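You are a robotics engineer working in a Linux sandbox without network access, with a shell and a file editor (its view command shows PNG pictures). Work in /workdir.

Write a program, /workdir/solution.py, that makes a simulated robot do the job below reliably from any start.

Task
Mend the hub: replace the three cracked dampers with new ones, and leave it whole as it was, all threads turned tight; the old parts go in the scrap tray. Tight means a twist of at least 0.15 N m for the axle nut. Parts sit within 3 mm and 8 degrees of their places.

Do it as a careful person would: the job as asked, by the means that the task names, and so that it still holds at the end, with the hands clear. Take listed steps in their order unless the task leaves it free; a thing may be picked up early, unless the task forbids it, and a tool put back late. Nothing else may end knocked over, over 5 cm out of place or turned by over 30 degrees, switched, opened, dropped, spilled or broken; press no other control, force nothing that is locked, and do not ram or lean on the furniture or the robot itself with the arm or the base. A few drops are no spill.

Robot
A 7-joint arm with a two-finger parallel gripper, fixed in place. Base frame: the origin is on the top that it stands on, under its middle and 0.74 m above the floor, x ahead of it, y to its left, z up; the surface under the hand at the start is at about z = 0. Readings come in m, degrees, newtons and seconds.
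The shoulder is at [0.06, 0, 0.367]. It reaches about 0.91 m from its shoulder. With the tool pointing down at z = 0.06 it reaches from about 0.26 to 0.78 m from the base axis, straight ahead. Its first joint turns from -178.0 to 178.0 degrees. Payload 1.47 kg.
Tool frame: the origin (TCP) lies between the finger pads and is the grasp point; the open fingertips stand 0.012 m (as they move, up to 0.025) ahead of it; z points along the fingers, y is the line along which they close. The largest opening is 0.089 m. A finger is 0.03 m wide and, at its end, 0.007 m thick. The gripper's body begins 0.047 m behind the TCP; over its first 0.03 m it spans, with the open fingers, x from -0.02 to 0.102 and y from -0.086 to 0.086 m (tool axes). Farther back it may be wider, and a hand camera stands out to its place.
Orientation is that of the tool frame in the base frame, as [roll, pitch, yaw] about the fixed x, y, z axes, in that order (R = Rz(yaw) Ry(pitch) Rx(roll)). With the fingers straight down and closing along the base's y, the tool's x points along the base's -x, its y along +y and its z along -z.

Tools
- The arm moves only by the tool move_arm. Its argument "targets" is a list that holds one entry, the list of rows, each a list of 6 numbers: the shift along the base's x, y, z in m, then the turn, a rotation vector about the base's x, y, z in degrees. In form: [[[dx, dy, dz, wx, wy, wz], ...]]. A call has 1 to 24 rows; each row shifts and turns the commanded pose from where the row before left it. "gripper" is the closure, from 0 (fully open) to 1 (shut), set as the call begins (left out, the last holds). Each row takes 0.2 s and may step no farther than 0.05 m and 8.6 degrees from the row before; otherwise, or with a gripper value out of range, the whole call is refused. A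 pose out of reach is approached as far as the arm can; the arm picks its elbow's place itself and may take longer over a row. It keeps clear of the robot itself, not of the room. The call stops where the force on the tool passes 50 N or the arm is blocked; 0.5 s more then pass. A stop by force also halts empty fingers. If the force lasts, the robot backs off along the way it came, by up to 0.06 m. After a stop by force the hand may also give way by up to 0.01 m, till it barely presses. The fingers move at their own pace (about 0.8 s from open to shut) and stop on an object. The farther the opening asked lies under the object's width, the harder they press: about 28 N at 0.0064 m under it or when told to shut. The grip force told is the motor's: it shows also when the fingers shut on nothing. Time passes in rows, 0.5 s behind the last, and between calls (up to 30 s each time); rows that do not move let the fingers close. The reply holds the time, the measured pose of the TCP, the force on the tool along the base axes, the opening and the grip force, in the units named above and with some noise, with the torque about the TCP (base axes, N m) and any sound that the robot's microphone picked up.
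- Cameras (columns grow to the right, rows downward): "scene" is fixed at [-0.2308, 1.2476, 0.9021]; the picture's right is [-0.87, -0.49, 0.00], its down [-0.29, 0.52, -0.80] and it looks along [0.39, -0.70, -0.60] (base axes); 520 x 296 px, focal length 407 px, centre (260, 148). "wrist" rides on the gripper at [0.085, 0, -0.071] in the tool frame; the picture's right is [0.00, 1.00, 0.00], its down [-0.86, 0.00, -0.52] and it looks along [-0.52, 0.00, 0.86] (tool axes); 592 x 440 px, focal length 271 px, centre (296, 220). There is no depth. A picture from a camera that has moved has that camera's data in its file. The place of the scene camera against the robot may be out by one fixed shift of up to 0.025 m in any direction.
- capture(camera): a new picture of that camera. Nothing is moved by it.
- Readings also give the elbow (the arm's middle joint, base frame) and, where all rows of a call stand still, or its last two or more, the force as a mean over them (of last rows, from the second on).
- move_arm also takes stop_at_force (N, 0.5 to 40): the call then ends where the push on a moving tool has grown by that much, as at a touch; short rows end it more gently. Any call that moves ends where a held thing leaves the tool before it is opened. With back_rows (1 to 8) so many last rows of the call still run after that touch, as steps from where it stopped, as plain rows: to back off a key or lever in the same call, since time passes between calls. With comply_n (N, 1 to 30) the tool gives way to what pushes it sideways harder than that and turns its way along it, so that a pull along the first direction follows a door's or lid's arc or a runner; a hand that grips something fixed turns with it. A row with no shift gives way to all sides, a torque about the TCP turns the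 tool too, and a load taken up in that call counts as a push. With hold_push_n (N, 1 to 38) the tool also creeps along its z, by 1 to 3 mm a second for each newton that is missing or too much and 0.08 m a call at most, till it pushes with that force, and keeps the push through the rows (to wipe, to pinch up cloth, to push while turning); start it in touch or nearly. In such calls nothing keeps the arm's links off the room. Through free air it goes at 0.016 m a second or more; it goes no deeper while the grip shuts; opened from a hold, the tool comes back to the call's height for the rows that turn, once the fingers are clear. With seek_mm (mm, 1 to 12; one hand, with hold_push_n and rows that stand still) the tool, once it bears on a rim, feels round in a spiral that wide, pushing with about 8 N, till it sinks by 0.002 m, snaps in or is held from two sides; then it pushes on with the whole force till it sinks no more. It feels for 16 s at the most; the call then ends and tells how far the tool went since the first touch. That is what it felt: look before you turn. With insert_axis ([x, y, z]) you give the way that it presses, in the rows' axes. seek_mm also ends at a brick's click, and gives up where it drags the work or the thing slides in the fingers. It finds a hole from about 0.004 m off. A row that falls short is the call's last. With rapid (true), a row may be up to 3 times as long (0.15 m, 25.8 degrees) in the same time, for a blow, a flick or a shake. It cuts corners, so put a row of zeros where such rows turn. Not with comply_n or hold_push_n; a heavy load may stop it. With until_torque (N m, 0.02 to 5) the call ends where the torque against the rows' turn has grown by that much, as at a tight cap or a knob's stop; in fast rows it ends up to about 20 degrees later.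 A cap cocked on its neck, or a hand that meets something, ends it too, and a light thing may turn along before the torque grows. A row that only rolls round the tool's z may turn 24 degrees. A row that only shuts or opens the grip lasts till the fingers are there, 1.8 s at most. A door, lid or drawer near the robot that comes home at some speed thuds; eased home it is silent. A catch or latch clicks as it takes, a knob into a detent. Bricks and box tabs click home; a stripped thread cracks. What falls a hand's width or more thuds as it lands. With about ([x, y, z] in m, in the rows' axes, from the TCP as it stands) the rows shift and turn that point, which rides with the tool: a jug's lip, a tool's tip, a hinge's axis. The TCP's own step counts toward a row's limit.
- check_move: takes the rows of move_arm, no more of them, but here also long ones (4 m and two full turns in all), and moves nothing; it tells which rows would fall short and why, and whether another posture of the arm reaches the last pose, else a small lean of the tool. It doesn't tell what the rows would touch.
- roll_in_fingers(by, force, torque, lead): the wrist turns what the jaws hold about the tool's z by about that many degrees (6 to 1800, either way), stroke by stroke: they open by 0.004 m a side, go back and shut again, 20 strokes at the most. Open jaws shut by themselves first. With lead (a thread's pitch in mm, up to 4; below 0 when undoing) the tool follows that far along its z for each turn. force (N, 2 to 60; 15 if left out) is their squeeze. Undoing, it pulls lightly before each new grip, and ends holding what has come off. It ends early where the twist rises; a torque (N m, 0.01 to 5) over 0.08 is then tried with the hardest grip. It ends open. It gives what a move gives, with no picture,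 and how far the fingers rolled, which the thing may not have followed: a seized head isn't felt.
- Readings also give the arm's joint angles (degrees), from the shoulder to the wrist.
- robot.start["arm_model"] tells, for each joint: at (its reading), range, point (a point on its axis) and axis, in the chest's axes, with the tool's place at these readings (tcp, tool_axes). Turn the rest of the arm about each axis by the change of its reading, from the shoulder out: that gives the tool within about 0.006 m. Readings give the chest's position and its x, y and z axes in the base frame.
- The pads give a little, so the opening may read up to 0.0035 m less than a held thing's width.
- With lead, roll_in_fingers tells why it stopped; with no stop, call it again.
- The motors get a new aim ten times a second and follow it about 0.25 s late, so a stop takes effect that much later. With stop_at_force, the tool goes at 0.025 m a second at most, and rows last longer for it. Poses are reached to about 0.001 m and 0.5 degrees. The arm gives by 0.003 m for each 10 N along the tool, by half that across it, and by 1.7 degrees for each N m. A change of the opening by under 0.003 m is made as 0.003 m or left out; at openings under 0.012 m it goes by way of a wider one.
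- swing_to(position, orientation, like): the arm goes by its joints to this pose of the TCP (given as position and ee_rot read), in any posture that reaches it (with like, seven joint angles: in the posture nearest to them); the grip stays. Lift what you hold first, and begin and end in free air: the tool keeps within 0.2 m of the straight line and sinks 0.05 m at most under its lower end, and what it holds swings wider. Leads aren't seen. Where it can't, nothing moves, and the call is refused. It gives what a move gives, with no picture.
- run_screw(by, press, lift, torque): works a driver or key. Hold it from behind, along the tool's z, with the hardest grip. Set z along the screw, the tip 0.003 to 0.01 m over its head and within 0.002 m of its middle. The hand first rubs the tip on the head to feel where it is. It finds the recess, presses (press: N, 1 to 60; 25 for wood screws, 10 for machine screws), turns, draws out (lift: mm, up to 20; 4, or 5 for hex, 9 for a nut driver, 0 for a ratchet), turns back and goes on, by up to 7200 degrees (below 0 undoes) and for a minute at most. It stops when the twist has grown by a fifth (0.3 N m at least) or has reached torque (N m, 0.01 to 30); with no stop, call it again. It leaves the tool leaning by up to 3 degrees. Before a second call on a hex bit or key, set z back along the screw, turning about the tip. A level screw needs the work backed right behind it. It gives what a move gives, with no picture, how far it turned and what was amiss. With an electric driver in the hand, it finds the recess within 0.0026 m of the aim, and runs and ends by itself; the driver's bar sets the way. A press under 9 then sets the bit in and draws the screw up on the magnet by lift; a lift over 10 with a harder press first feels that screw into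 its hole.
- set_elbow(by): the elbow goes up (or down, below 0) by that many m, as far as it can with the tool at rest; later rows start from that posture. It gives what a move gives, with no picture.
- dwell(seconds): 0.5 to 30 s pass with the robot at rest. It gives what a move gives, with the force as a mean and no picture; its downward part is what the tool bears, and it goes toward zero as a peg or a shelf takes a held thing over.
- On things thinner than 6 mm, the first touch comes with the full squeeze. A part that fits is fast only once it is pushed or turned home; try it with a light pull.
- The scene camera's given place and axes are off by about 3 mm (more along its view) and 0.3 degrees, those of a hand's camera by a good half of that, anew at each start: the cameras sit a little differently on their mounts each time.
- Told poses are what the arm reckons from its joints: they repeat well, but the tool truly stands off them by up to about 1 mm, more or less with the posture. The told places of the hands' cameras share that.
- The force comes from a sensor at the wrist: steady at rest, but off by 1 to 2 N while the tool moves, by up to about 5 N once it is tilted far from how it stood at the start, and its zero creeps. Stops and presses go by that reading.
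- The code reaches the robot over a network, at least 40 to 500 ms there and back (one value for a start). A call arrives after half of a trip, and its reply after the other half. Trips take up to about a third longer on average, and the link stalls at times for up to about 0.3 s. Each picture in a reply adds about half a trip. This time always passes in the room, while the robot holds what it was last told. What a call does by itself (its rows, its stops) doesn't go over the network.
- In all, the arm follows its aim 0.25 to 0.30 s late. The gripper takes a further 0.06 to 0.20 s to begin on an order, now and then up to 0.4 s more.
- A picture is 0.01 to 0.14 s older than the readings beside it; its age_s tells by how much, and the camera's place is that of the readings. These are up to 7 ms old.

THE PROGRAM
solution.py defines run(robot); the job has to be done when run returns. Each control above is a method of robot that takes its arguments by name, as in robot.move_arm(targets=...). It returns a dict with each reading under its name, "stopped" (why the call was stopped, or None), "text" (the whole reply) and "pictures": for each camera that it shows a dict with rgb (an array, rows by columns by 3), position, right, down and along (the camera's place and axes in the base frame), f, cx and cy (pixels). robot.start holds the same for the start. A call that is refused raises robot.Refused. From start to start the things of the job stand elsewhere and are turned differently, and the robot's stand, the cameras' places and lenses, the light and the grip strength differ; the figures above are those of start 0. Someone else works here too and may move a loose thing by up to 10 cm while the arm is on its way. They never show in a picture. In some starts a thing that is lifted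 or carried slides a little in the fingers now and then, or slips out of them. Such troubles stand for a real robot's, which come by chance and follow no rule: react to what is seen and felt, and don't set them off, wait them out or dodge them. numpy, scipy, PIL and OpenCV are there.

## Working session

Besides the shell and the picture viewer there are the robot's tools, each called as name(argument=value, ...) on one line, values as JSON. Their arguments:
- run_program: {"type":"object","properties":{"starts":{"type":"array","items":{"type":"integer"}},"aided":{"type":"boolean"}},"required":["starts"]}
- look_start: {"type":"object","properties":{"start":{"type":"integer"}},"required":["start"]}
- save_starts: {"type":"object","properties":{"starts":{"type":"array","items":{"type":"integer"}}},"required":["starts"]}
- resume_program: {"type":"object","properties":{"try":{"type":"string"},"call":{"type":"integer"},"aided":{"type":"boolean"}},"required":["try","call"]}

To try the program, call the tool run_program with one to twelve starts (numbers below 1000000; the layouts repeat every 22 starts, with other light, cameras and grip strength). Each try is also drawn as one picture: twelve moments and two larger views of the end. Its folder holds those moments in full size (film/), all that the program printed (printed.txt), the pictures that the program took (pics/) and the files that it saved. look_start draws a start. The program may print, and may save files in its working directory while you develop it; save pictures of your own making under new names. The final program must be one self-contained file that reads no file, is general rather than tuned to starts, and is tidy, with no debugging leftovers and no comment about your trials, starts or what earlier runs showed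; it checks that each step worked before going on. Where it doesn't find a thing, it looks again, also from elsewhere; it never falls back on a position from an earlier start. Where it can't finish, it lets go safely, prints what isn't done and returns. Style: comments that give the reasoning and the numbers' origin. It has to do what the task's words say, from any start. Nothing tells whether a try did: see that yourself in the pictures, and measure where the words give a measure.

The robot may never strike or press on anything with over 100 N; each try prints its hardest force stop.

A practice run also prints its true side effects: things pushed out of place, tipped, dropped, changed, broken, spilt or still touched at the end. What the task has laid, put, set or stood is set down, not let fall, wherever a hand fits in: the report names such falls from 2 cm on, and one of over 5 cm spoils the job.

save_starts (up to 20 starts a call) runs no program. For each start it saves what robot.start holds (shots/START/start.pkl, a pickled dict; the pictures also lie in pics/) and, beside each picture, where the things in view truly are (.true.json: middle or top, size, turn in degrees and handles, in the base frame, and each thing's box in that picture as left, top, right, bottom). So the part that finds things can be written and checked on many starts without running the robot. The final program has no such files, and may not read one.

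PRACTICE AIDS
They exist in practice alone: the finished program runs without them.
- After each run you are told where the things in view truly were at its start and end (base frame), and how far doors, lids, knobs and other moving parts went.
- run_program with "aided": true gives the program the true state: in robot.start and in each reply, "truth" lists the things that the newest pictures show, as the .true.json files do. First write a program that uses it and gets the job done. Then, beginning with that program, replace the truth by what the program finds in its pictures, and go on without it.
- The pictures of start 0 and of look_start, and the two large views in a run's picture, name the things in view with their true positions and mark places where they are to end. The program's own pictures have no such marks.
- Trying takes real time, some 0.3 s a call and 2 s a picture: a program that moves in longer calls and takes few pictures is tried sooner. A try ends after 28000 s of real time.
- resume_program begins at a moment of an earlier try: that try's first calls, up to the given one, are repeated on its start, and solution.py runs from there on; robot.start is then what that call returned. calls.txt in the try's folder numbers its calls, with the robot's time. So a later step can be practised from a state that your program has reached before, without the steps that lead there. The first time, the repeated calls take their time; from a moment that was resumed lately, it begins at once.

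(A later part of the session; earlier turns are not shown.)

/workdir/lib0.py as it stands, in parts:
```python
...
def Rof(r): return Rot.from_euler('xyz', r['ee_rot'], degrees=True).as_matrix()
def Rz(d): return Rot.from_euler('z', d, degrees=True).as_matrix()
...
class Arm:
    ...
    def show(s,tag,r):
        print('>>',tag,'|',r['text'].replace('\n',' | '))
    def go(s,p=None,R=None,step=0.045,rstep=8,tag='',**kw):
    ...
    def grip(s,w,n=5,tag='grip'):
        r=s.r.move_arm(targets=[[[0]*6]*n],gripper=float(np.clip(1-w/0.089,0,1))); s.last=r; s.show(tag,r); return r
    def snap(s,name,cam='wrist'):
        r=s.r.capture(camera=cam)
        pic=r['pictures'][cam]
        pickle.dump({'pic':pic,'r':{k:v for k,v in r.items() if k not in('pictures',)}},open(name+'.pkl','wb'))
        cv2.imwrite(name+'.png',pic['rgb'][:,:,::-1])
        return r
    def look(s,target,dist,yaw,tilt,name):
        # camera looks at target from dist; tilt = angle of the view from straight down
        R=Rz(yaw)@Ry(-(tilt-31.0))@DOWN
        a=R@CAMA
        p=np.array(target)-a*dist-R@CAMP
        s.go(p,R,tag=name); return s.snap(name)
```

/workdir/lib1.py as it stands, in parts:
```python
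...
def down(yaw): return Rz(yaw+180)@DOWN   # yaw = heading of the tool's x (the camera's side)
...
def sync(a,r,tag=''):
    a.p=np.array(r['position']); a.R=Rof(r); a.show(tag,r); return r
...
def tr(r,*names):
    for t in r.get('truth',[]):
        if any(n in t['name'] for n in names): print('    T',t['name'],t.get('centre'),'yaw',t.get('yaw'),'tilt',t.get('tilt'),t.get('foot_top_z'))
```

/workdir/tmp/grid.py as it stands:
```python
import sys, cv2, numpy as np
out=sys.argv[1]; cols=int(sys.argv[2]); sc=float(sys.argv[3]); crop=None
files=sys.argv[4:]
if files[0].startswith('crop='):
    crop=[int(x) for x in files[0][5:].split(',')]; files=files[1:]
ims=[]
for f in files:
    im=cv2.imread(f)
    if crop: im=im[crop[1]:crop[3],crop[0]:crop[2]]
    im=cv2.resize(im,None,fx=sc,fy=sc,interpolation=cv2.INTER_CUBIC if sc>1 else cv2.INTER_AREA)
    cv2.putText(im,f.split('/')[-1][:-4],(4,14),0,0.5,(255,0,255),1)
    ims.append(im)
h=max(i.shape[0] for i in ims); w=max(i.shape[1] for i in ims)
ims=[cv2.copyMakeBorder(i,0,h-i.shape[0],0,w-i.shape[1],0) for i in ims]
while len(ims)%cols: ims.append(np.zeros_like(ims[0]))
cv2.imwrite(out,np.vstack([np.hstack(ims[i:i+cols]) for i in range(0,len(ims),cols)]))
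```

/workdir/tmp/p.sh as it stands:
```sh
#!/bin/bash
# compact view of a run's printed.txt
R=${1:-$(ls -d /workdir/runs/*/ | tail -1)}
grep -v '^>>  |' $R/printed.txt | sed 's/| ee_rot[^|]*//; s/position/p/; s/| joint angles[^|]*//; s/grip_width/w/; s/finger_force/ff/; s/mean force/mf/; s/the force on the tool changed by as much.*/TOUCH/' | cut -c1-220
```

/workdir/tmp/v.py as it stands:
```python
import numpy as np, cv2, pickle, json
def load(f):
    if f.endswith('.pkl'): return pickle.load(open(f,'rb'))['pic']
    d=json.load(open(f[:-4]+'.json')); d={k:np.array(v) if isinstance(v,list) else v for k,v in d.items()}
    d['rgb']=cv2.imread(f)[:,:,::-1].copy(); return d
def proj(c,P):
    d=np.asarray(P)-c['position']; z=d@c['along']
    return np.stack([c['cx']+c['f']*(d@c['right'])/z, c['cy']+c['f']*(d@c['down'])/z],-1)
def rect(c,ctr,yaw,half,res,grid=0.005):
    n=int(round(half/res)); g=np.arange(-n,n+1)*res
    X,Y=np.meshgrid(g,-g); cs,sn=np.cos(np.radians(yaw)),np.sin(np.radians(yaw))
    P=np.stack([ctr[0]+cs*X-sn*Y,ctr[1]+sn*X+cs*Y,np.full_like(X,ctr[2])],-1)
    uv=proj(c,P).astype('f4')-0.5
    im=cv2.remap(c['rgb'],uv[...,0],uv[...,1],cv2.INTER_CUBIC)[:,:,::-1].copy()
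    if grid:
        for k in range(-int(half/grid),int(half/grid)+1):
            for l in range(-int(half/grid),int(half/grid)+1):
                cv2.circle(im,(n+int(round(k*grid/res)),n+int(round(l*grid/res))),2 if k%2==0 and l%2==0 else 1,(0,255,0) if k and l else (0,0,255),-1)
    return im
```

View /workdir/tmp/b.png

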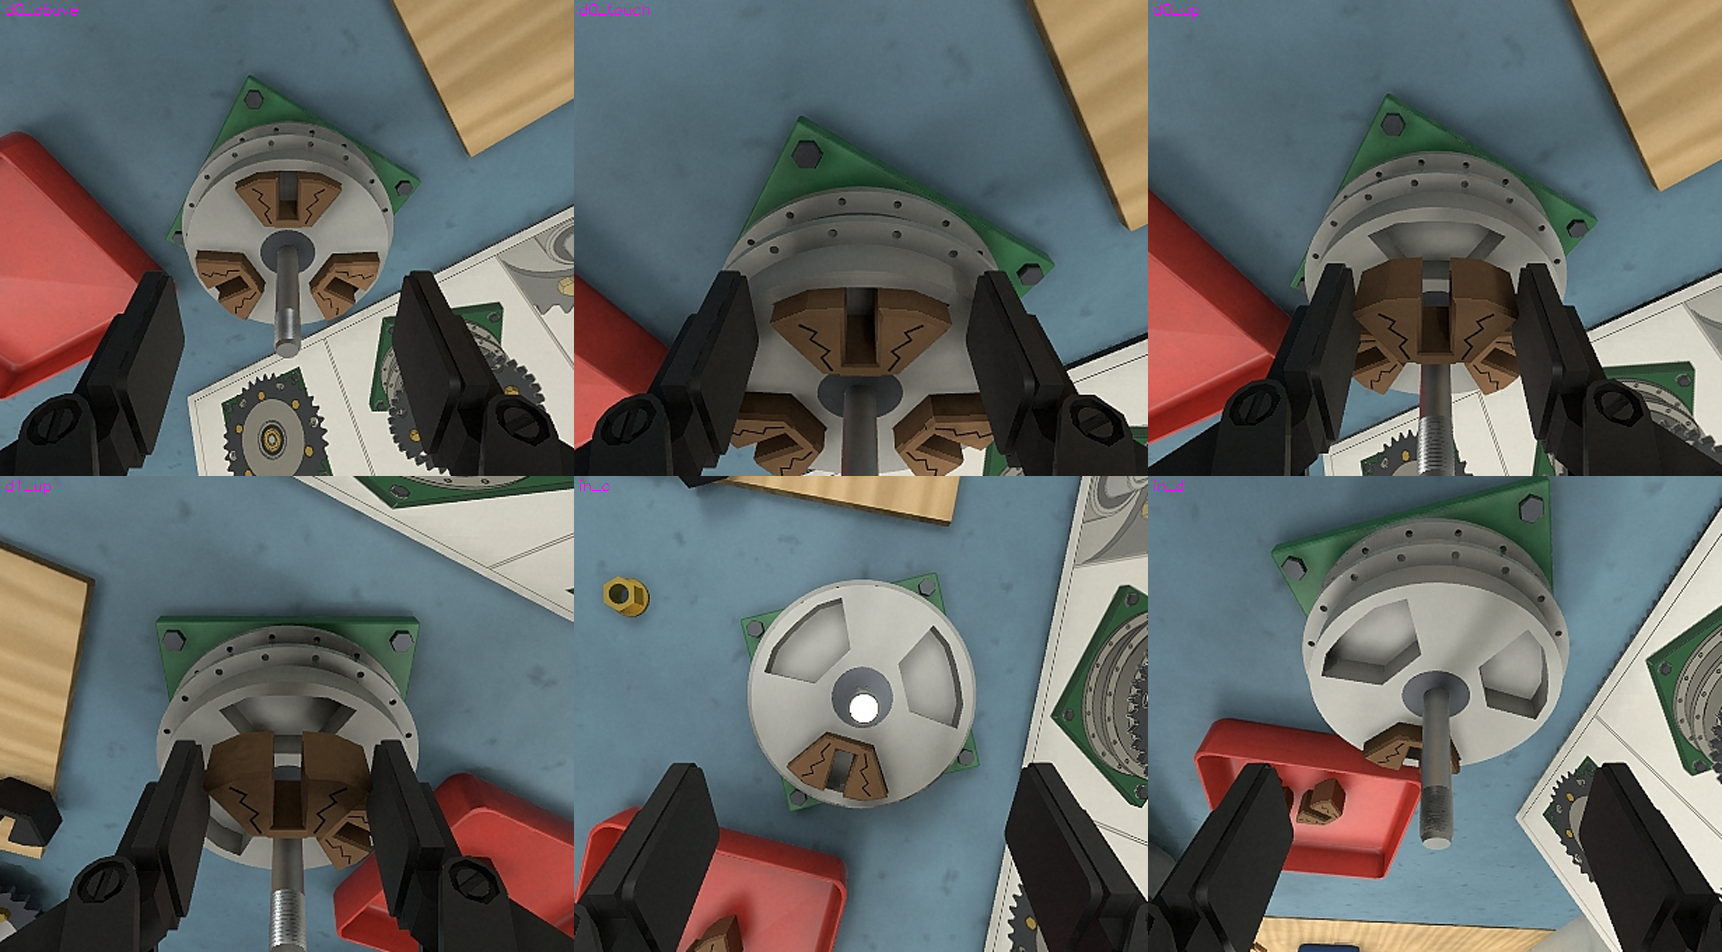

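```bash
cd /workdir; python3 - <<'E'
import sys; sys.path.insert(0,'tmp')
from v import *
c=load('runs/009_start0/in_c.pkl'); c2=load('runs/008_start0/in_c.pkl')
a=rect(c,[0.362+0.036*np.cos(np.radians(24)),0.386+0.036*np.sin(np.radians(24)),0.060],24,0.035,0.0001)
b=rect(c2,[0.362+0.036*np.cos(np.radians(24)),0.386+0.036*np.sin(np.radians(24)),0.070],24,0.035,0.0001)
cv2.imwrite('tmp/a.png',np.hstack([a,b]))
E
cat > main0.py <<'E'
def U(yaw): return np.array([np.cos(np.radians(yaw)),np.sin(np.radians(yaw)),0])
def run(robot):
    a=Arm(robot)
    hub=np.array([0.362,0.386,0.0])
    a.go(hub+[0,0,0.2],down(100))
    yaw=-96
    p=hub+U(yaw)*0.044
    a.grip(0.068,n=1)
    a.go(p+[0,0,0.17],down(0)); a.go(R=down(yaw)); a.go(p+[0,0,0.084]); a.grip(0,n=1); a.go(a.p+[0,0,0.03],step=0.005); a.go(p+[0,0,0.19]);
    a.go([0.289,0.14,0.19],down(0));a.go([0.289,0.14,0.05]); a.go([0.289,0.14,0.03],step=0.002,stop_at_force=3,tag='put'); a.grip(0.068,n=1); a.go([0.289,0.2,0.19])
    for k,(c,dy,yaw,off) in enumerate([([0.244,0.52,0],171,144,(0,0,0)),([0.337,0.62,0],149,24,(0.0,0.0012,0)),([0.288,0.71,0],57,-96,(0.0012,0,0))]):
        p=np.array(c)+U(dy)*0.0073
        a.go(p+[0,0,0.19],down(90)); a.go(p+[0,0,0.12],down(dy)); a.snap('n%d_above'%k)
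        a.go(p+[0,0,0.047]); a.snap('n%d_at'%k); a.grip(0,n=1,tag='grip'); a.snap('n%d_grip'%k)
        a.go(p+[0,0,0.19]); tr(a.snap('n%d_up'%k),'new')
        p=hub+U(yaw)*(0.044+off[0])+U(yaw+90)*off[1]
        a.go(p+[0,0,0.19],down(50)); a.go(R=down(yaw)); a.go(p+[0,0,0.102]); tr(a.snap('n%d_over'%k),'new')
        a.go(p+[0,0,0.08],step=0.002,stop_at_force=5,tag='insert'); tr(a.snap('n%d_in'%k),'new')
        a.grip(0.068,n=1); a.go(p+[0,0,0.19]); tr(a.snap('n%d_done'%k),'new')
    a.go(hub+[0,0,0.2],down(0));a.go(R=down(100))
    a.look(hub+[0,0,0.06],0.2,-80,3,'in_c')
E
cat lib0.py lib1.py main0.py > solution.py; tail -1 runs/009_start0/calls.txt
```

```text
151 238.6 s capture
```

View /workdir/tmp/a.png

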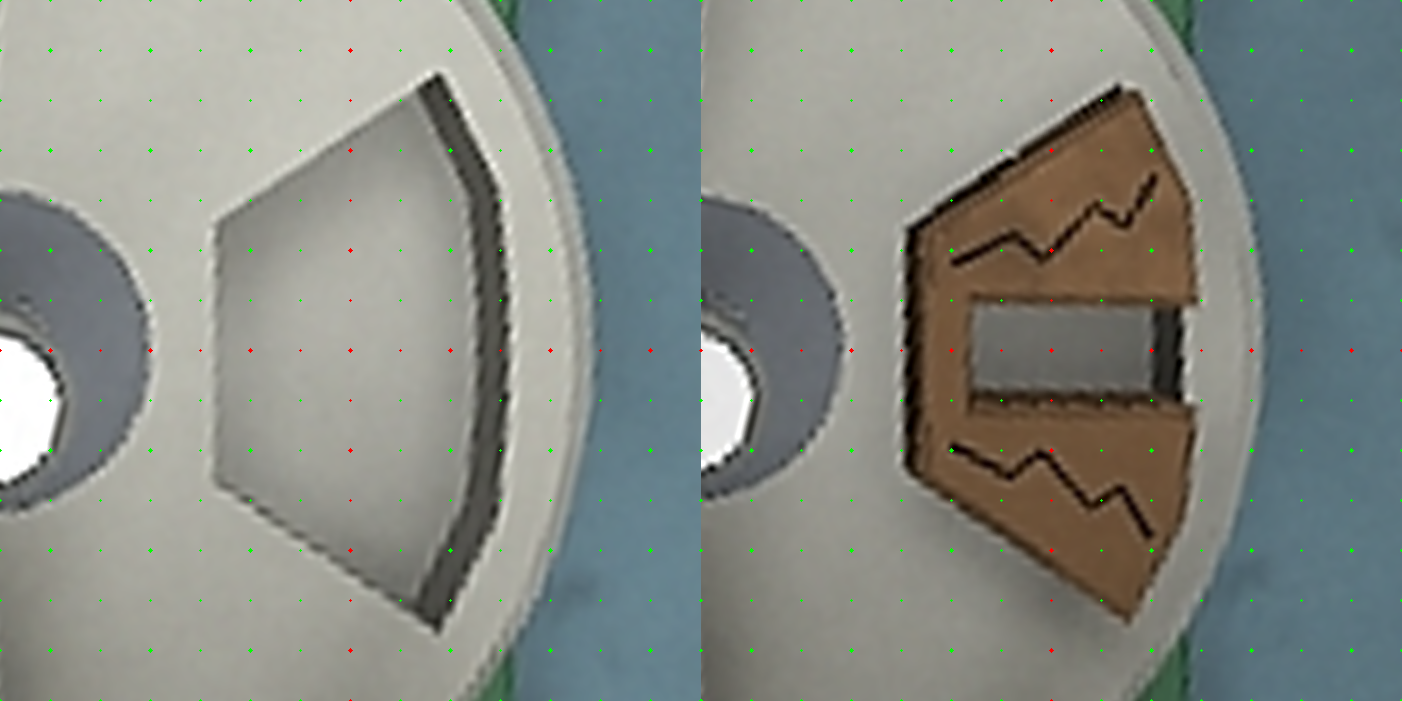

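resume_program(try="runs/009_start0", call=151, aided=true)

```text
start 0: the program ran to its end; ended at 348 s after 71 calls; force stops 0; side effects: none; picture: runs/010_start0/film.png
truly, at the start (base frame, m): rear hub middle [0.362, 0.386, 0.066], turned -66.0 degrees; rear sprocket middle [0.362, 0.386, 0.077], turned 24.0 degrees; new damper middle [0.288, 0.71, 0.021], turned 57.0 degrees; new damper middle [0.337, 0.62, 0.021], turned 149.0 degrees; new damper middle [0.244, 0.52, 0.021], turned 171.0 degrees; axle nut middle [0.362, 0.386, 0.12], turned -66.0 degrees; hub scrap top [0.289, 0.18, 0.004], turned -94.0 degrees; scrap tray middle [0.289, 0.18, 0.018], turned -94.0 degrees
truly, at the end (base frame, m): rear hub middle [0.362, 0.386, 0.066], turned -66.0 degrees; rear sprocket middle [0.089, 0.551, 0.021], turned 22.0 degrees; spacer collar middle [0.141, 0.421, 0.008], turned -67.0 degrees; new damper middle [0.289, 0.71, 0.021], turned 54.0 degrees; new damper middle [0.397, 0.401, 0.058], turned 24.0 degrees; new damper middle [0.332, 0.409, 0.058], turned 143.0 degrees; axle nut middle [0.2, 0.422, 0.007], turned 100.0 degrees; cracked damper middle [0.249, 0.201, 0.016], turned 23.0 degrees; cracked damper middle [0.294, 0.2, 0.016], turned 146.0 degrees; cracked damper middle [0.283, 0.14, 0.016], turned -1.0 degrees; hub scrap top [0.289, 0.18, 0.004], turned -94.0 degrees; leaflet middle [0.575, 0.39, 0.133], turned -90.0 degrees; scrap tray middle [0.289, 0.18, 0.018], turned -94.0 degrees; parts board middle [0.29, 0.615, 0.005], turned -90.0 degrees
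-103.9] | force: [0.4, 0.1, -0.2] | moment: [-0.01, 0.05, 0.0] | grip_width: 0.0 | finger_force: 22.6 | joint angles: [48.5, 5.6, -4.1, 135.3, 0.7, 38.9, 147.9]
>>  | t: 332.5 | position: [0.3695, 0.3035, 0.1025] | ee_rot: [180.0, 0.0, -103.9] | force: [0.7, -0.1, 0.0] | moment: [0.01, 0.08, -0.01] | grip_width: 0.0 | finger_force: 23.0 | joint angles: [51.5, 18.8, -6.6, 136.6, 5.1, 24.8, 144.6]
    T new damper [0.289, 0.71, 0.021] yaw 54.0 tilt 0 [0.009, 0.033]
    T new damper [0.397, 0.401, 0.058] yaw 24.0 tilt 0 [0.046, 0.07]
    T new damper [0.332, 0.409, 0.058] yaw 143.0 tilt 0 [0.046, 0.07]
>> insert | t: 335.8 | position: [0.369, 0.303, 0.0802] | ee_rot: [-179.9, 0.1, -103.8] | force: [0.2, 0.1, 0.1] | moment: [0.01, 0.0, 0.0] | grip_width: 0.0 | finger_force: 23.0 | joint angles: [51.0, 22.5, -5.8, 136.4, 6.1, 21.2, 143.7]
    T new damper [0.289, 0.71, 0.021] yaw 54.0 tilt 0 [0.009, 0.033]
    T new damper [0.397, 0.401, 0.058] yaw 24.0 tilt 0 [0.046, 0.07]
    T new damper [0.332, 0.409, 0.058] yaw 143.0 tilt 0 [0.046, 0.07]
>> grip | t: 337.8 | position: [0.3689, 0.3029, 0.0802] | ee_rot: [-179.9, 0.1, -103.8] | force: [0.2, 0.2, 0.2] | mean force: [0.29, 0.23, 0.19] | moment: [-0.02, 0.01, 0.0] | grip_width: 0.0684 | finger_force: 0.1 | joint angles: [51.0, 22.5, -5.8, 136.4, 6.1, 21.2, 143.7]
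>>  | t: 339.2 | position: [0.3693, 0.3029, 0.1904] | ee_rot: [-179.9, 0.2, -103.8] | force: [0.6, 0.2, -0.4] | moment: [-0.01, 0.09, 0.0] | grip_width: 0.0684 | finger_force: 0.0 | joint angles: [52.9, 5.4, -8.5, 135.6, 1.3, 38.9, 147.3]
    T new damper [0.289, 0.71, 0.021] yaw 54.0 tilt 0 [0.009, 0.033]
    T new damper [0.397, 0.401, 0.058] yaw 24.0 tilt 0 [0.046, 0.07]
    T new damper [0.332, 0.409, 0.058] yaw 143.0 tilt 0 [0.046, 0.07]
>>  | t: 342.6 | position: [0.3739, 0.3475, 0.2001] | ee_rot: [-179.9, 0.0, -7.8] | force: [0.9, 0.3, -0.3] | moment: [-0.04, 0.11, -0.01] | grip_width: 0.0684 | finger_force: 0.0 | joint angles: [46.3, 10.1, 1.6, 127.2, -0.4, 42.6, 55.9]
>>  | t: 346.1 | position: [0.3739, 0.3475, 0.1998] | ee_rot: [-179.9, -0.1, 92.3] | force: [0.7, 0.0, -0.5] | moment: [0.0, 0.1, 0.0] | grip_width: 0.0684 | finger_force: 0.1 | joint angles: [36.0, 10.4, 12.1, 127.1, -3.0, 42.7, -42.2]
>> in_c | t: 347.6 | position: [0.3797, 0.3164, 0.1572] | ee_rot: [-175.7, -27.7, 91.0] | force: [0.3, 0.4, -0.5] | moment: [-0.01, 0.04, 0.05] | grip_width: 0.0684 | finger_force: 0.0 | joint angles: [17.2, 10.9, 22.0, 140.1, 53.6, 25.7, -102.0]
```

```bash
cd /workdir; tmp/p.sh; R=$(ls -d runs/*/ | tail -1); python3 tmp/grid.py tmp/b.png 3 1.4 crop=90,60,500,400 $R/n0_above.png $R/n0_at.png $R/n0_up.png $R/n1_over.png $R/n1_in.png $R/in_c.png
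```

```text
>> grip | t: 241.5 | p: [0.3621, 0.386, 0.1999] | force: [0.4, 0.1, -0.1] | mf: [0.51, 0.07, -0.07] | moment: [0.0, 0.06, 0.0] | w: 0.068 | ff: 0.0 
>> grip | t: 251.1 | p: [0.3563, 0.3419, 0.0852] | force: [0.0, -0.7, 2.3] | mf: [0.2, -0.15, 1.43] | moment: [0.01, 0.03, 0.0] | w: 0.052 | ff: 28.5 
>> put | t: 260.9 | p: [0.2886, 0.1389, 0.0434] | force: [0.1, 0.0, -0.2] | moment: [0.01, 0.01, 0.0] | w: 0.052 | ff: 27.6 | stopped in row 6: TOUCH
>> grip | t: 262.3 | p: [0.2878, 0.1398, 0.0432] | force: [0.4, 0.1, -0.1] | mf: [0.21, 0.06, -0.13] | moment: [0.0, 0.05, 0.0] | w: 0.0676 | ff: 0.1 
>> grip | t: 273.8 | p: [0.2356, 0.5222, 0.0466] | force: [0.3, 0.3, 0.0] | mf: [0.31, 0.08, 0.21] | moment: [-0.05, 0.04, 0.0] | w: 0.052 | ff: 27.4 
    T new damper [0.288, 0.71, 0.021] yaw 57.0 tilt 0 [0.009, 0.033]
    T new damper [0.337, 0.62, 0.021] yaw 149.0 tilt 0 [0.009, 0.033]
    T new damper [0.244, 0.522, 0.164] yaw 170.0 tilt 0 [0.152, 0.176]
    T new damper [0.288, 0.71, 0.021] yaw 57.0 tilt 0 [0.009, 0.033]
    T new damper [0.337, 0.62, 0.021] yaw 149.0 tilt 0 [0.009, 0.033]
    T new damper [0.332, 0.408, 0.076] yaw 143.0 tilt 0 [0.063, 0.088]
>> insert | t: 287.8 | p: [0.3248, 0.4131, 0.0837] | force: [0.5, 0.0, 0.9] | moment: [-0.1, 0.1, 0.02] | w: 0.052 | ff: 27.0 | stopped in row 11: TOUCH
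    T new damper [0.288, 0.71, 0.021] yaw 57.0 tilt 0 [0.009, 0.033]
    T new damper [0.337, 0.62, 0.021] yaw 149.0 tilt 0 [0.009, 0.033]
    T new damper [0.332, 0.409, 0.058] yaw 143.0 tilt 0 [0.046, 0.07]
>> grip | t: 289.4 | p: [0.3248, 0.4131, 0.0836] | force: [0.5, 0.4, -0.4] | mf: [0.5, 0.41, 0.05] | moment: [-0.05, 0.07, 0.01] | w: 0.0676 | ff: 0.0 
    T new damper [0.288, 0.71, 0.021] yaw 57.0 tilt 0 [0.009, 0.033]
    T new damper [0.337, 0.62, 0.021] yaw 149.0 tilt 0 [0.009, 0.033]
    T new damper [0.332, 0.409, 0.058] yaw 143.0 tilt 0 [0.046, 0.07]
>> grip | t: 299.8 | p: [0.3304, 0.6243, 0.0467] | force: [0.9, 0.1, 0.2] | mf: [0.71, 0.1, 0.38] | moment: [-0.01, 0.13, 0.0] | w: 0.052 | ff: 26.9 
    T new damper [0.288, 0.71, 0.021] yaw 57.0 tilt 0 [0.009, 0.033]
    T new damper [0.337, 0.62, 0.164] yaw 149.0 tilt 0 [0.152, 0.176]
    T new damper [0.332, 0.409, 0.058] yaw 143.0 tilt 0 [0.046, 0.07]
    T new damper [0.288, 0.71, 0.021] yaw 57.0 tilt 0 [0.009, 0.033]
    T new damper [0.394, 0.403, 0.076] yaw 24.0 tilt 0 [0.064, 0.088]
    T new damper [0.332, 0.409, 0.058] yaw 143.0 tilt 0 [0.046, 0.07]
>> insert | t: 310.6 | p: [0.4034, 0.4054, 0.0962] | force: [1.5, 0.1, 0.1] | moment: [0.01, 0.01, 0.0] | w: 0.052 | ff: 27.3 | stopped in row 6: TOUCH
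    T new damper [0.288, 0.71, 0.021] yaw 57.0 tilt 0 [0.009, 0.033]
    T new damper [0.396, 0.403, 0.071] yaw 24.0 tilt 0 [0.059, 0.083]
    T new damper [0.332, 0.409, 0.058] yaw 143.0 tilt 0 [0.046, 0.07]
>> grip | t: 312.3 | p: [0.4017, 0.4058, 0.0961] | force: [0.3, 0.0, 0.2] | mf: [0.98, -0.09, 0.23] | moment: [0.02, 0.02, 0.0] | w: 0.0676 | ff: 0.1 
    T new damper [0.288, 0.71, 0.021] yaw 57.0 tilt 0 [0.009, 0.033]
    T new damper [0.397, 0.401, 0.058] yaw 24.0 tilt 0 [0.046, 0.07]
    T new damper [0.332, 0.409, 0.058] yaw 143.0 tilt 0 [0.046, 0.07]
>> grip | t: 321.7 | p: [0.3042, 0.6825, 0.0561] | force: [-2.2, -2.6, 11.4] | mf: [-3.35, -1.6, 9.76] | moment: [0.06, 0.02, 0.02] | w: 0.0 | ff: 22.5 
    T new damper [0.289, 0.71, 0.021] yaw 54.0 tilt 0 [0.009, 0.033]
    T new damper [0.397, 0.401, 0.058] yaw 24.0 tilt 0 [0.046, 0.07]
    T new damper [0.332, 0.409, 0.058] yaw 143.0 tilt 0 [0.046, 0.07]
    T new damper [0.289, 0.71, 0.021] yaw 54.0 tilt 0 [0.009, 0.033]
    T new damper [0.397, 0.401, 0.058] yaw 24.0 tilt 0 [0.046, 0.07]
    T new damper [0.332, 0.409, 0.058] yaw 143.0 tilt 0 [0.046, 0.07]
>> insert | t: 335.8 | p: [0.369, 0.303, 0.0802] | force: [0.2, 0.1, 0.1] | moment: [0.01, 0.0, 0.0] | w: 0.0 | ff: 23.0 
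    T new damper [0.289, 0.71, 0.021] yaw 54.0 tilt 0 [0.009, 0.033]
    T new damper [0.397, 0.401, 0.058] yaw 24.0 tilt 0 [0.046, 0.07]
    T new damper [0.332, 0.409, 0.058] yaw 143.0 tilt 0 [0.046, 0.07]
>> grip | t: 337.8 | p: [0.3689, 0.3029, 0.0802] | force: [0.2, 0.2, 0.2] | mf: [0.29, 0.23, 0.19] | moment: [-0.02, 0.01, 0.0] | w: 0.0684 | ff: 0.1 
    T new damper [0.289, 0.71, 0.021] yaw 54.0 tilt 0 [0.009, 0.033]
    T new damper [0.397, 0.401, 0.058] yaw 24.0 tilt 0 [0.046, 0.07]
    T new damper [0.332, 0.409, 0.058] yaw 143.0 tilt 0 [0.046, 0.07]
>> in_c | t: 347.6 | p: [0.3797, 0.3164, 0.1572] | force: [0.3, 0.4, -0.5] | moment: [-0.01, 0.04, 0.05] | w: 0.0684 | ff: 0.0 
```

View /workdir/tmp/b.png

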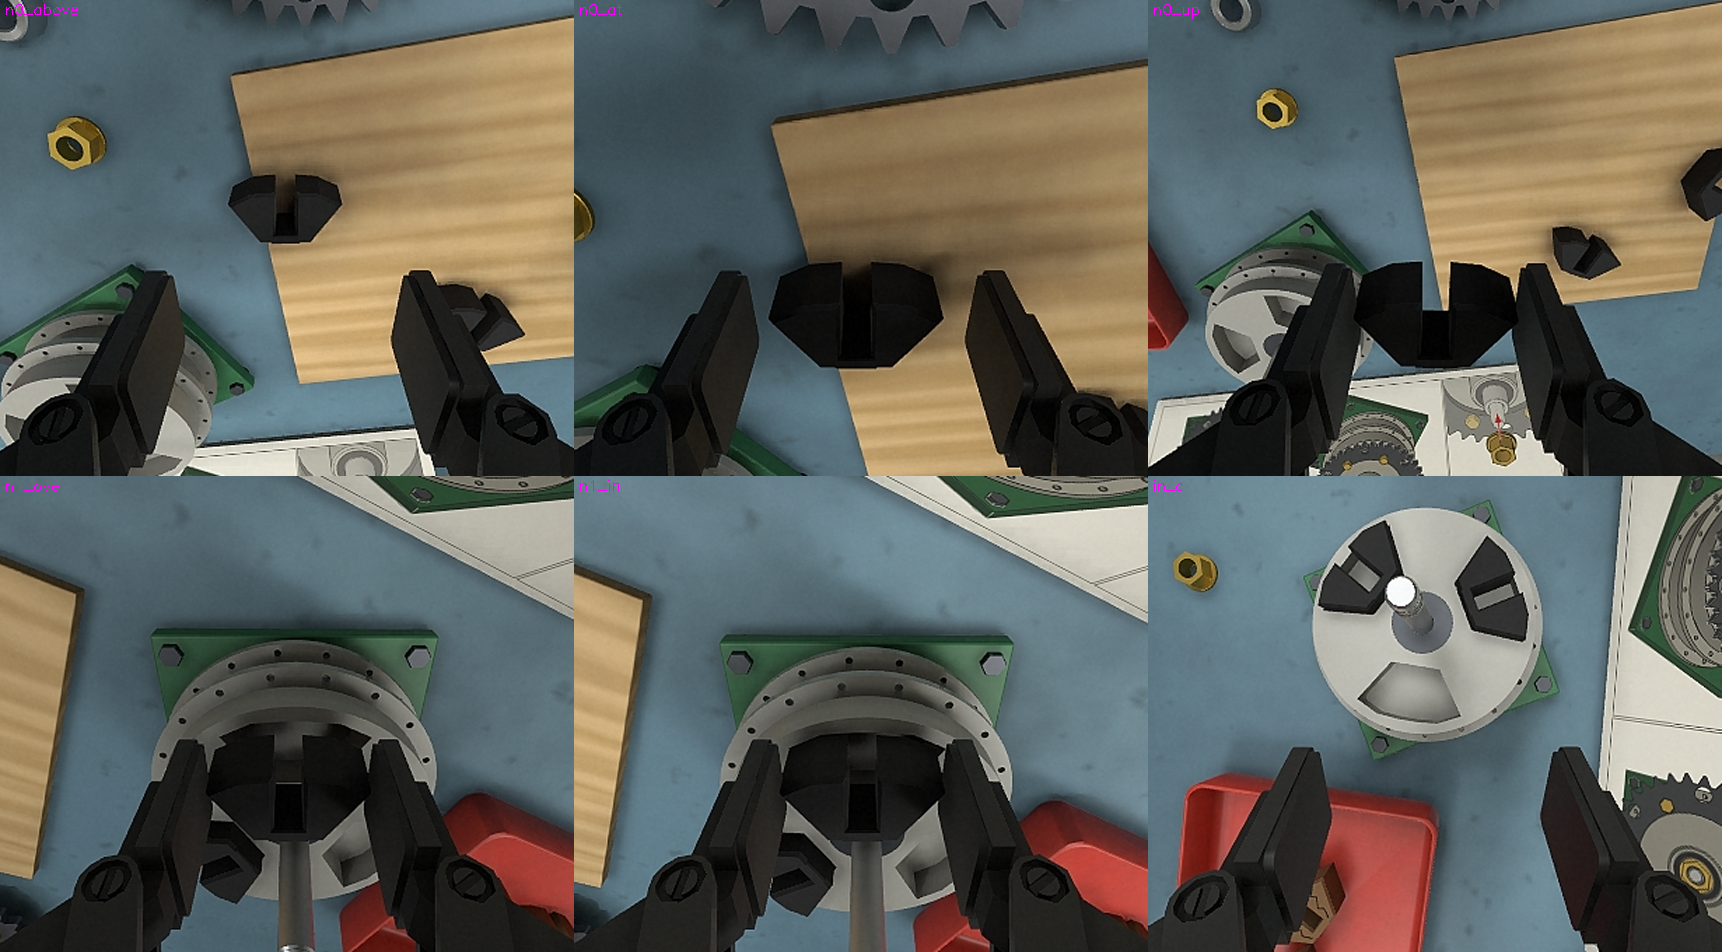

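```bash
cd /workdir; cat >> lib1.py <<'E'
def U(yaw): return np.array([np.cos(np.radians(yaw)),np.sin(np.radians(yaw)),0])
def turn(a,deg,dz,tag,**kw):
    n=int(np.ceil(abs(deg)/24))
    r=a.r.move_arm(targets=[[[0,0,dz/n,0,0,deg/n]]*n],**kw)
    a.p=a.p+[0,0,dz]; a.R=Rz(deg)@a.R; a.show(tag,r)
    if r['stopped']: a.p=np.array(r['position']); a.R=Rof(r)
    return r
def fine(a,p,R,n=3):
    for i in range(n):
        r=a.last
        d=np.array(p)-r['position']; w=Rot.from_matrix(R@Rof(r).T).as_rotvec(degrees=True)
        print('   err mm',(d*1000).round(1),w.round(2))
        if np.linalg.norm(d)<0.0002 and np.linalg.norm(w)<0.15: break
        a.last=a.r.move_arm(targets=[[[float(x) for x in np.r_[d,w]]]])
    a.p=np.array(p); a.R=R
E
cat > main0.py <<'E'
def run(robot):
    a=Arm(robot)
    hub=np.array([0.362,0.386,0.0])
    a.go(hub+[0,0,0.2],down(100)); fine(a,a.p,a.R,6)
    dy=54; yaw=-96
    p=np.array([0.289,0.71,0])+U(dy)*0.0073
    T=Rot.from_rotvec(-15*U(dy+90),degrees=True).as_matrix()
    R=T@down(dy); g=p+[0,0,0.027]-R[:,2]*0.020
    a.go(g-R[:,2]*0.07,R,tag='pre'); a.snap('n_above'); a.go(g,tag='at'); fine(a,g,R); a.grip(0,n=1); a.snap('n_grip')
    a.go(g+[0,0,0.03],tag='lift'); a.go(g+[-0.03,-0.1,0.12]); tr(a.snap('n_up'),'new')
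    T=Rot.from_rotvec(-15*U(yaw+90),degrees=True).as_matrix(); R=T@down(yaw)
    g=hub+U(yaw)*0.044+[0,0,0.064]-R[:,2]*0.02
    a.go([0.33,0.45,0.2]); a.go(g+[0,0,0.12],R); a.go(g+[0,0,0.06]); a.snap('n_high'); a.go(g+[0,0,0.02],step=0.003,stop_at_force=5,tag='down');  tr(a.snap('n_over'),'new')
    a.go(g+[0,0,-0.003],step=0.002,stop_at_force=5,tag='insert'); tr(a.snap('n_in'),'new')
    a.grip(0.068,n=1); a.go(g+[0,0,0.12]); tr(a.snap('n_done'),'new')
    # sprocket
    a.go(hub+[0,0,0.2],down(0)); a.go([0.089,0.551,0.2],down(100)); a.go([0.089,0.551,0.052]); fine(a,a.p,a.R); a.grip(0,n=1); a.go([0.089,0.551,0.2]); tr(a.snap('sk_up'),'sprocket')
    a.go(hub+[0,0,0.2],down(102)); a.go(hub+[0,0,0.17]); fine(a,a.p,a.R); tr(a.snap('sk_over'),'sprocket')
    a.go(hub+[0,0,0.10],step=0.003,stop_at_force=5,tag='sk insert'); tr(a.snap('sk_in'),'sprocket')
E
cat lib0.py lib1.py main0.py > solution.py; tail -1 runs/010_start0/calls.txt
```

```text
222 347.8 s capture
```

resume_program(try="runs/010_start0", call=222, aided=true)

```text
start 0: the program ran to its end; ended at 416 s after 46 calls; force stops 0; side effects: hub sprocket is still touched; picture: runs/011_start0/film.png
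truly, at the start (base frame, m): rear hub middle [0.362, 0.386, 0.066], turned -66.0 degrees; rear sprocket middle [0.362, 0.386, 0.077], turned 24.0 degrees; new damper middle [0.288, 0.71, 0.021], turned 57.0 degrees; new damper middle [0.337, 0.62, 0.021], turned 149.0 degrees; new damper middle [0.244, 0.52, 0.021], turned 171.0 degrees; axle nut middle [0.362, 0.386, 0.12], turned -66.0 degrees; hub scrap top [0.289, 0.18, 0.004], turned -94.0 degrees; scrap tray middle [0.289, 0.18, 0.018], turned -94.0 degrees
truly, at the end (base frame, m): rear hub middle [0.362, 0.386, 0.066], turned -66.0 degrees; rear sprocket middle [0.362, 0.386, 0.077], turned 24.0 degrees; spacer collar middle [0.141, 0.421, 0.008], turned -67.0 degrees; axle nut middle [0.2, 0.422, 0.007], turned 100.0 degrees; cracked damper middle [0.249, 0.201, 0.016], turned 23.0 degrees; cracked damper middle [0.294, 0.2, 0.016], turned 146.0 degrees; cracked damper middle [0.283, 0.14, 0.016], turned -1.0 degrees; hub scrap top [0.289, 0.18, 0.004], turned -94.0 degrees; leaflet middle [0.575, 0.39, 0.133], turned -90.0 degrees; scrap tray middle [0.289, 0.18, 0.018], turned -94.0 degrees; parts board middle [0.29, 0.615, 0.005], turned -90.0 degrees
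oment: [-0.05, 0.05, 0.0] | grip_width: 0.0676 | finger_force: 0.0 | joint angles: [61.9, 14.0, -10.3, 122.1, 3.7, 44.2, 49.4]
>>  | t: 393.3 | position: [0.0888, 0.5517, 0.1993] | ee_rot: [179.8, 0.2, 100.0] | force: [0.6, 0.5, -0.4] | moment: [-0.08, 0.08, -0.01] | grip_width: 0.0676 | finger_force: 0.0 | joint angles: [76.3, 24.6, 11.9, 106.8, -6.8, 49.4, -8.3]
>>  | t: 395.0 | position: [0.0892, 0.5506, 0.0514] | ee_rot: [179.9, 0.3, 100.0] | force: [0.8, 0.4, -0.6] | moment: [-0.07, 0.11, 0.0] | grip_width: 0.0676 | finger_force: 0.1 | joint angles: [79.3, 41.9, 7.8, 107.3, -10.4, 31.8, -5.9]
   err mm [-0.2  0.4  0.6] [ 0.28  0.15 -0.  ]
   err mm [ 0.  -0.7  0. ] [-0.3  -0.05 -0.  ]
   err mm [-0.6  0.  -1.2] [-0.3  -0.05 -0.  ]
>> grip | t: 399.9 | position: [0.0891, 0.5513, 0.0515] | ee_rot: [-179.7, 0.4, 99.9] | force: [-0.2, 1.1, -0.2] | mean force: [0.38, 0.09, 0.11] | moment: [-0.13, -0.01, -0.03] | grip_width: 0.0412 | finger_force: 27.9 | joint angles: [78.9, 42.0, 8.2, 107.0, -10.1, 32.2, -6.3]
>>  | t: 402.3 | position: [0.0878, 0.5513, 0.1996] | ee_rot: [-179.7, 0.4, 99.9] | force: [0.4, 0.4, -6.6] | moment: [-0.05, 0.05, -0.01] | grip_width: 0.0412 | finger_force: 27.9 | joint angles: [75.8, 24.8, 12.6, 106.5, -6.6, 49.9, -8.4]
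    T rear sprocket [0.087, 0.551, 0.169] yaw 22.0 tilt 0 [0.148, 0.19]
>>  | t: 405.0 | position: [0.3608, 0.3868, 0.1994] | ee_rot: [-179.7, 0.6, 101.6] | force: [0.4, 0.5, -6.4] | moment: [-0.08, 0.05, -0.02] | grip_width: 0.0412 | finger_force: 27.3 | joint angles: [51.0, 14.0, 1.3, 121.8, -0.8, 44.7, -48.9]
>>  | t: 406.1 | position: [0.3615, 0.3871, 0.1695] | ee_rot: [-179.9, 0.6, 101.6] | force: [2.0, 0.3, -6.7] | moment: [-0.06, -0.04, 0.0] | grip_width: 0.0412 | finger_force: 27.5 | joint angles: [50.8, 17.4, 1.4, 122.8, -1.2, 40.2, -48.5]
   err mm [ 0.5 -1.1  0.5] [0.61 0.02 0.4 ]
   err mm [0.2 0.4 0.5] [ 0.02 -0.1  -0.1 ]
   err mm [0.3 0.6 0.6] [-0.22  0.06 -0.1 ]
    T rear sprocket [0.362, 0.386, 0.14] yaw 24.0 tilt 1 [0.118, 0.162]
>> sk insert | t: 415.6 | position: [0.3624, 0.3858, 0.1076] | ee_rot: [180.0, -0.2, 102.1] | force: [1.1, 1.1, -5.8] | moment: [-0.06, 0.14, 0.0] | grip_width: 0.0412 | finger_force: 27.7 | joint angles: [49.8, 25.3, 2.0, 124.1, -1.4, 30.5, -49.2] | stopped in row 24: the force on the tool changed by as much as was asked; the commanded pose now lies on the row's line, as far along as the tool got
    T rear sprocket [0.362, 0.386, 0.077] yaw 24.0 tilt 1 [0.055, 0.099]
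```

```bash
cd /workdir; tmp/p.sh; R=$(ls -d runs/*/ | tail -1); python3 tmp/grid.py tmp/b.png 3 1.4 crop=90,60,500,400 $R/n_above.png $R/n_up.png $R/n_over.png $R/n_in.png $R/sk_over.png $R/sk_in.png
```

```text
   err mm [-0.8 -0.5  0.7] [-0.31  0.05 -0.2 ]
   err mm [ 0.3  0.1 -0.5] [ 0.33 -0.14 -0.2 ]
   err mm [ 0.3  0.1 -0.7] [0.05 0.31 0.3 ]
   err mm [0.  0.2 0.7] [-0.14 -0.33 -0.2 ]
   err mm [ 0.1 -0.1  0.5] [0.05 0.31 0.3 ]
   err mm [-0.1  0.  -0.6] [-0.14 -0.33 -0.2 ]
>> pre | t: 358.5 | p: [0.2802, 0.6973, 0.1134] | force: [0.5, -0.1, -0.6] | moment: [0.06, 0.05, 0.03] | w: 0.0684 | ff: 0.0 
>> at | t: 360.8 | p: [0.2901, 0.7122, 0.0457] | force: [0.6, 0.0, -0.7] | moment: [0.03, 0.06, 0.04] | w: 0.0684 | ff: 0.1 
   err mm [ 0.1 -0.5  0.6] [ 0.14  0.02 -0.17]
   err mm [ 0.4 -0.8 -0.7] [0.14 0.02 0.33]
   err mm [0.4 1.  0.6] [-0.31 -0.25 -0.1 ]
>> grip | t: 365.6 | p: [0.2908, 0.7121, 0.0468] | force: [0.5, -0.6, 1.8] | mf: [0.56, -0.14, 0.6] | moment: [-0.02, 0.08, 0.03] | w: 0.052 | ff: 26.9 
>> lift | t: 366.8 | p: [0.29, 0.7098, 0.0727] | force: [0.0, -0.3, -2.3] | moment: [0.09, -0.03, 0.02] | w: 0.052 | ff: 27.3 
    T new damper [0.259, 0.611, 0.14] yaw 55.0 tilt 0 [0.128, 0.152]
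    T new damper [0.397, 0.401, 0.058] yaw 24.0 tilt 0 [0.046, 0.07]
    T new damper [0.332, 0.409, 0.058] yaw 143.0 tilt 0 [0.046, 0.07]
>> down | t: 380.1 | p: [0.3587, 0.3477, 0.1028] | force: [0.4, 0.5, -0.4] | moment: [-0.07, 0.05, -0.02] | w: 0.052 | ff: 26.8 
    T new damper [0.359, 0.351, 0.077] yaw -95.0 tilt 0 [0.065, 0.089]
    T new damper [0.397, 0.401, 0.058] yaw 24.0 tilt 0 [0.046, 0.07]
    T new damper [0.332, 0.409, 0.058] yaw 143.0 tilt 0 [0.046, 0.07]
>> insert | t: 382.3 | p: [0.3589, 0.3477, 0.0967] | force: [0.2, 0.0, 0.3] | moment: [-0.05, 0.07, -0.04] | w: 0.052 | ff: 27.7 | stopped in row 6: TOUCH
    T new damper [0.359, 0.351, 0.071] yaw -95.0 tilt 3 [0.058, 0.084]
    T new damper [0.397, 0.401, 0.058] yaw 24.0 tilt 0 [0.046, 0.07]
    T new damper [0.332, 0.409, 0.058] yaw 143.0 tilt 0 [0.046, 0.07]
>> grip | t: 384.0 | p: [0.3589, 0.3477, 0.0966] | force: [0.5, 0.3, -0.4] | mf: [0.39, 0.31, -0.09] | moment: [-0.06, 0.06, -0.04] | w: 0.0676 | ff: 0.1 
    T new damper [0.358, 0.348, 0.065] yaw -96.0 tilt 19 [0.049, 0.082]
    T new damper [0.397, 0.401, 0.058] yaw 24.0 tilt 0 [0.046, 0.07]
    T new damper [0.332, 0.409, 0.058] yaw 143.0 tilt 0 [0.046, 0.07]
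   err mm [-0.2  0.4  0.6] [ 0.28  0.15 -0.  ]
   err mm [ 0.  -0.7  0. ] [-0.3  -0.05 -0.  ]
   err mm [-0.6  0.  -1.2] [-0.3  -0.05 -0.  ]
>> grip | t: 399.9 | p: [0.0891, 0.5513, 0.0515] | force: [-0.2, 1.1, -0.2] | mf: [0.38, 0.09, 0.11] | moment: [-0.13, -0.01, -0.03] | w: 0.0412 | ff: 27.9 
    T rear sprocket [0.087, 0.551, 0.169] yaw 22.0 tilt 0 [0.148, 0.19]
   err mm [ 0.5 -1.1  0.5] [0.61 0.02 0.4 ]
   err mm [0.2 0.4 0.5] [ 0.02 -0.1  -0.1 ]
   err mm [0.3 0.6 0.6] [-0.22  0.06 -0.1 ]
    T rear sprocket [0.362, 0.386, 0.14] yaw 24.0 tilt 1 [0.118, 0.162]
>> sk insert | t: 415.6 | p: [0.3624, 0.3858, 0.1076] | force: [1.1, 1.1, -5.8] | moment: [-0.06, 0.14, 0.0] | w: 0.0412 | ff: 27.7 | stopped in row 24: TOUCH
    T rear sprocket [0.362, 0.386, 0.077] yaw 24.0 tilt 1 [0.055, 0.099]
```

View /workdir/tmp/b.png

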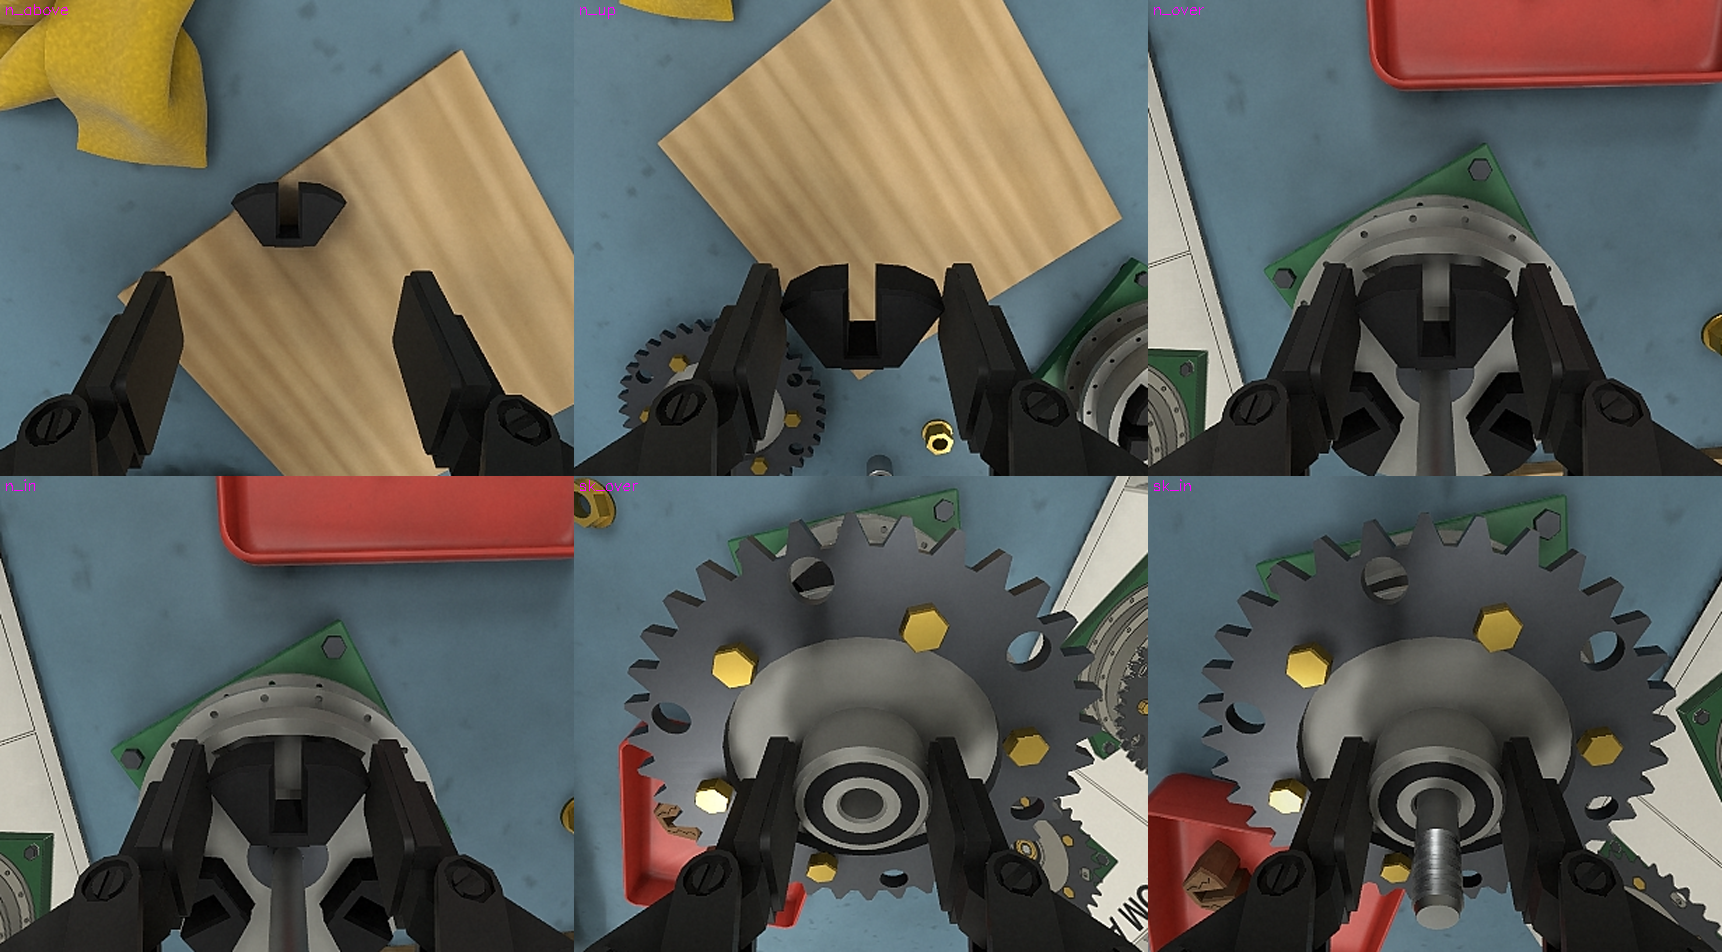

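```bash
cd /workdir; cat > main0.py <<'E'
def run(robot):
    a=Arm(robot)
    hub=np.array([0.362,0.386,0.0])
    a.grip(0.06,n=1); a.go(hub+[0,0,0.2],down(100)); a.grip(0.04,n=1)
    a.go([0.141,0.421,0.2]); a.go([0.141,0.421,0.1]); a.snap('sp_above'); a.go([0.141,0.421,0.028]); a.snap('sp_at'); a.grip(0,n=1); a.go([0.141,0.421,0.18]); a.go(hub+[0,0,0.18]); a.go(hub+[0,0,0.155]); tr(a.snap('sp_over'),'spacer')
    a.go(hub+[0,0,0.12],step=0.002,stop_at_force=4,tag='sp insert'); tr(a.snap('sp_in'),'spacer')
    a.grip(0.036,n=1); a.go(hub+[0,0,0.18]); a.go([0.2,0.422,0.18]); a.go([0.2,0.422,0.1]); a.snap('nut_above'); a.go([0.2,0.422,0.0285]); a.snap('nut_at'); a.grip(0,n=1);  a.go([0.2,0.422,0.18]); a.go(hub+[0,0,0.18],down(170)); a.go(hub+[0,0,0.157]); tr(a.snap('nut_over'),'nut')
    a.go(hub+[0,0,0.14],step=0.001,stop_at_force=4,tag='nut on'); tr(a.snap('nut_on'),'nut')
    for i in range(12):
        if i==0:
            a.go(a.p+[0,0,-0.001],tag='press')
        else: a.grip(0,n=1)
        if i<8: r=turn(a,-240,-0.00083,'do',rapid=True)
        else:
            n=24; r=robot.move_arm(targets=[[[0,0,-0.00083/n,0,0,-8]]*n],until_torque=0.3); sync(a,r,'tight')
        tr(a.snap('nut_t%d'%i),'nut')
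        if r['stopped']: break
        a.grip(0.032,n=1)
        turn(a,240 if i<8 else 180,0,'return')
    a.show('dwell',robot.dwell(seconds=1))
    for i in range(4):
        r=robot.move_arm(targets=[[[0,0,0,0,0,-2]]*1+[[0]*6]*2]); sync(a,r,'more'); print(r['ee_rot']); tr(a.snap('nut_m%d'%i),'nut')
    a.grip(0.04,n=1); a.go(hub+[0,0,0.2])
E
cat lib0.py lib1.py main0.py > solution.py; tail -1 runs/011_start0/calls.txt
```

```text
268 415.8 s capture
```

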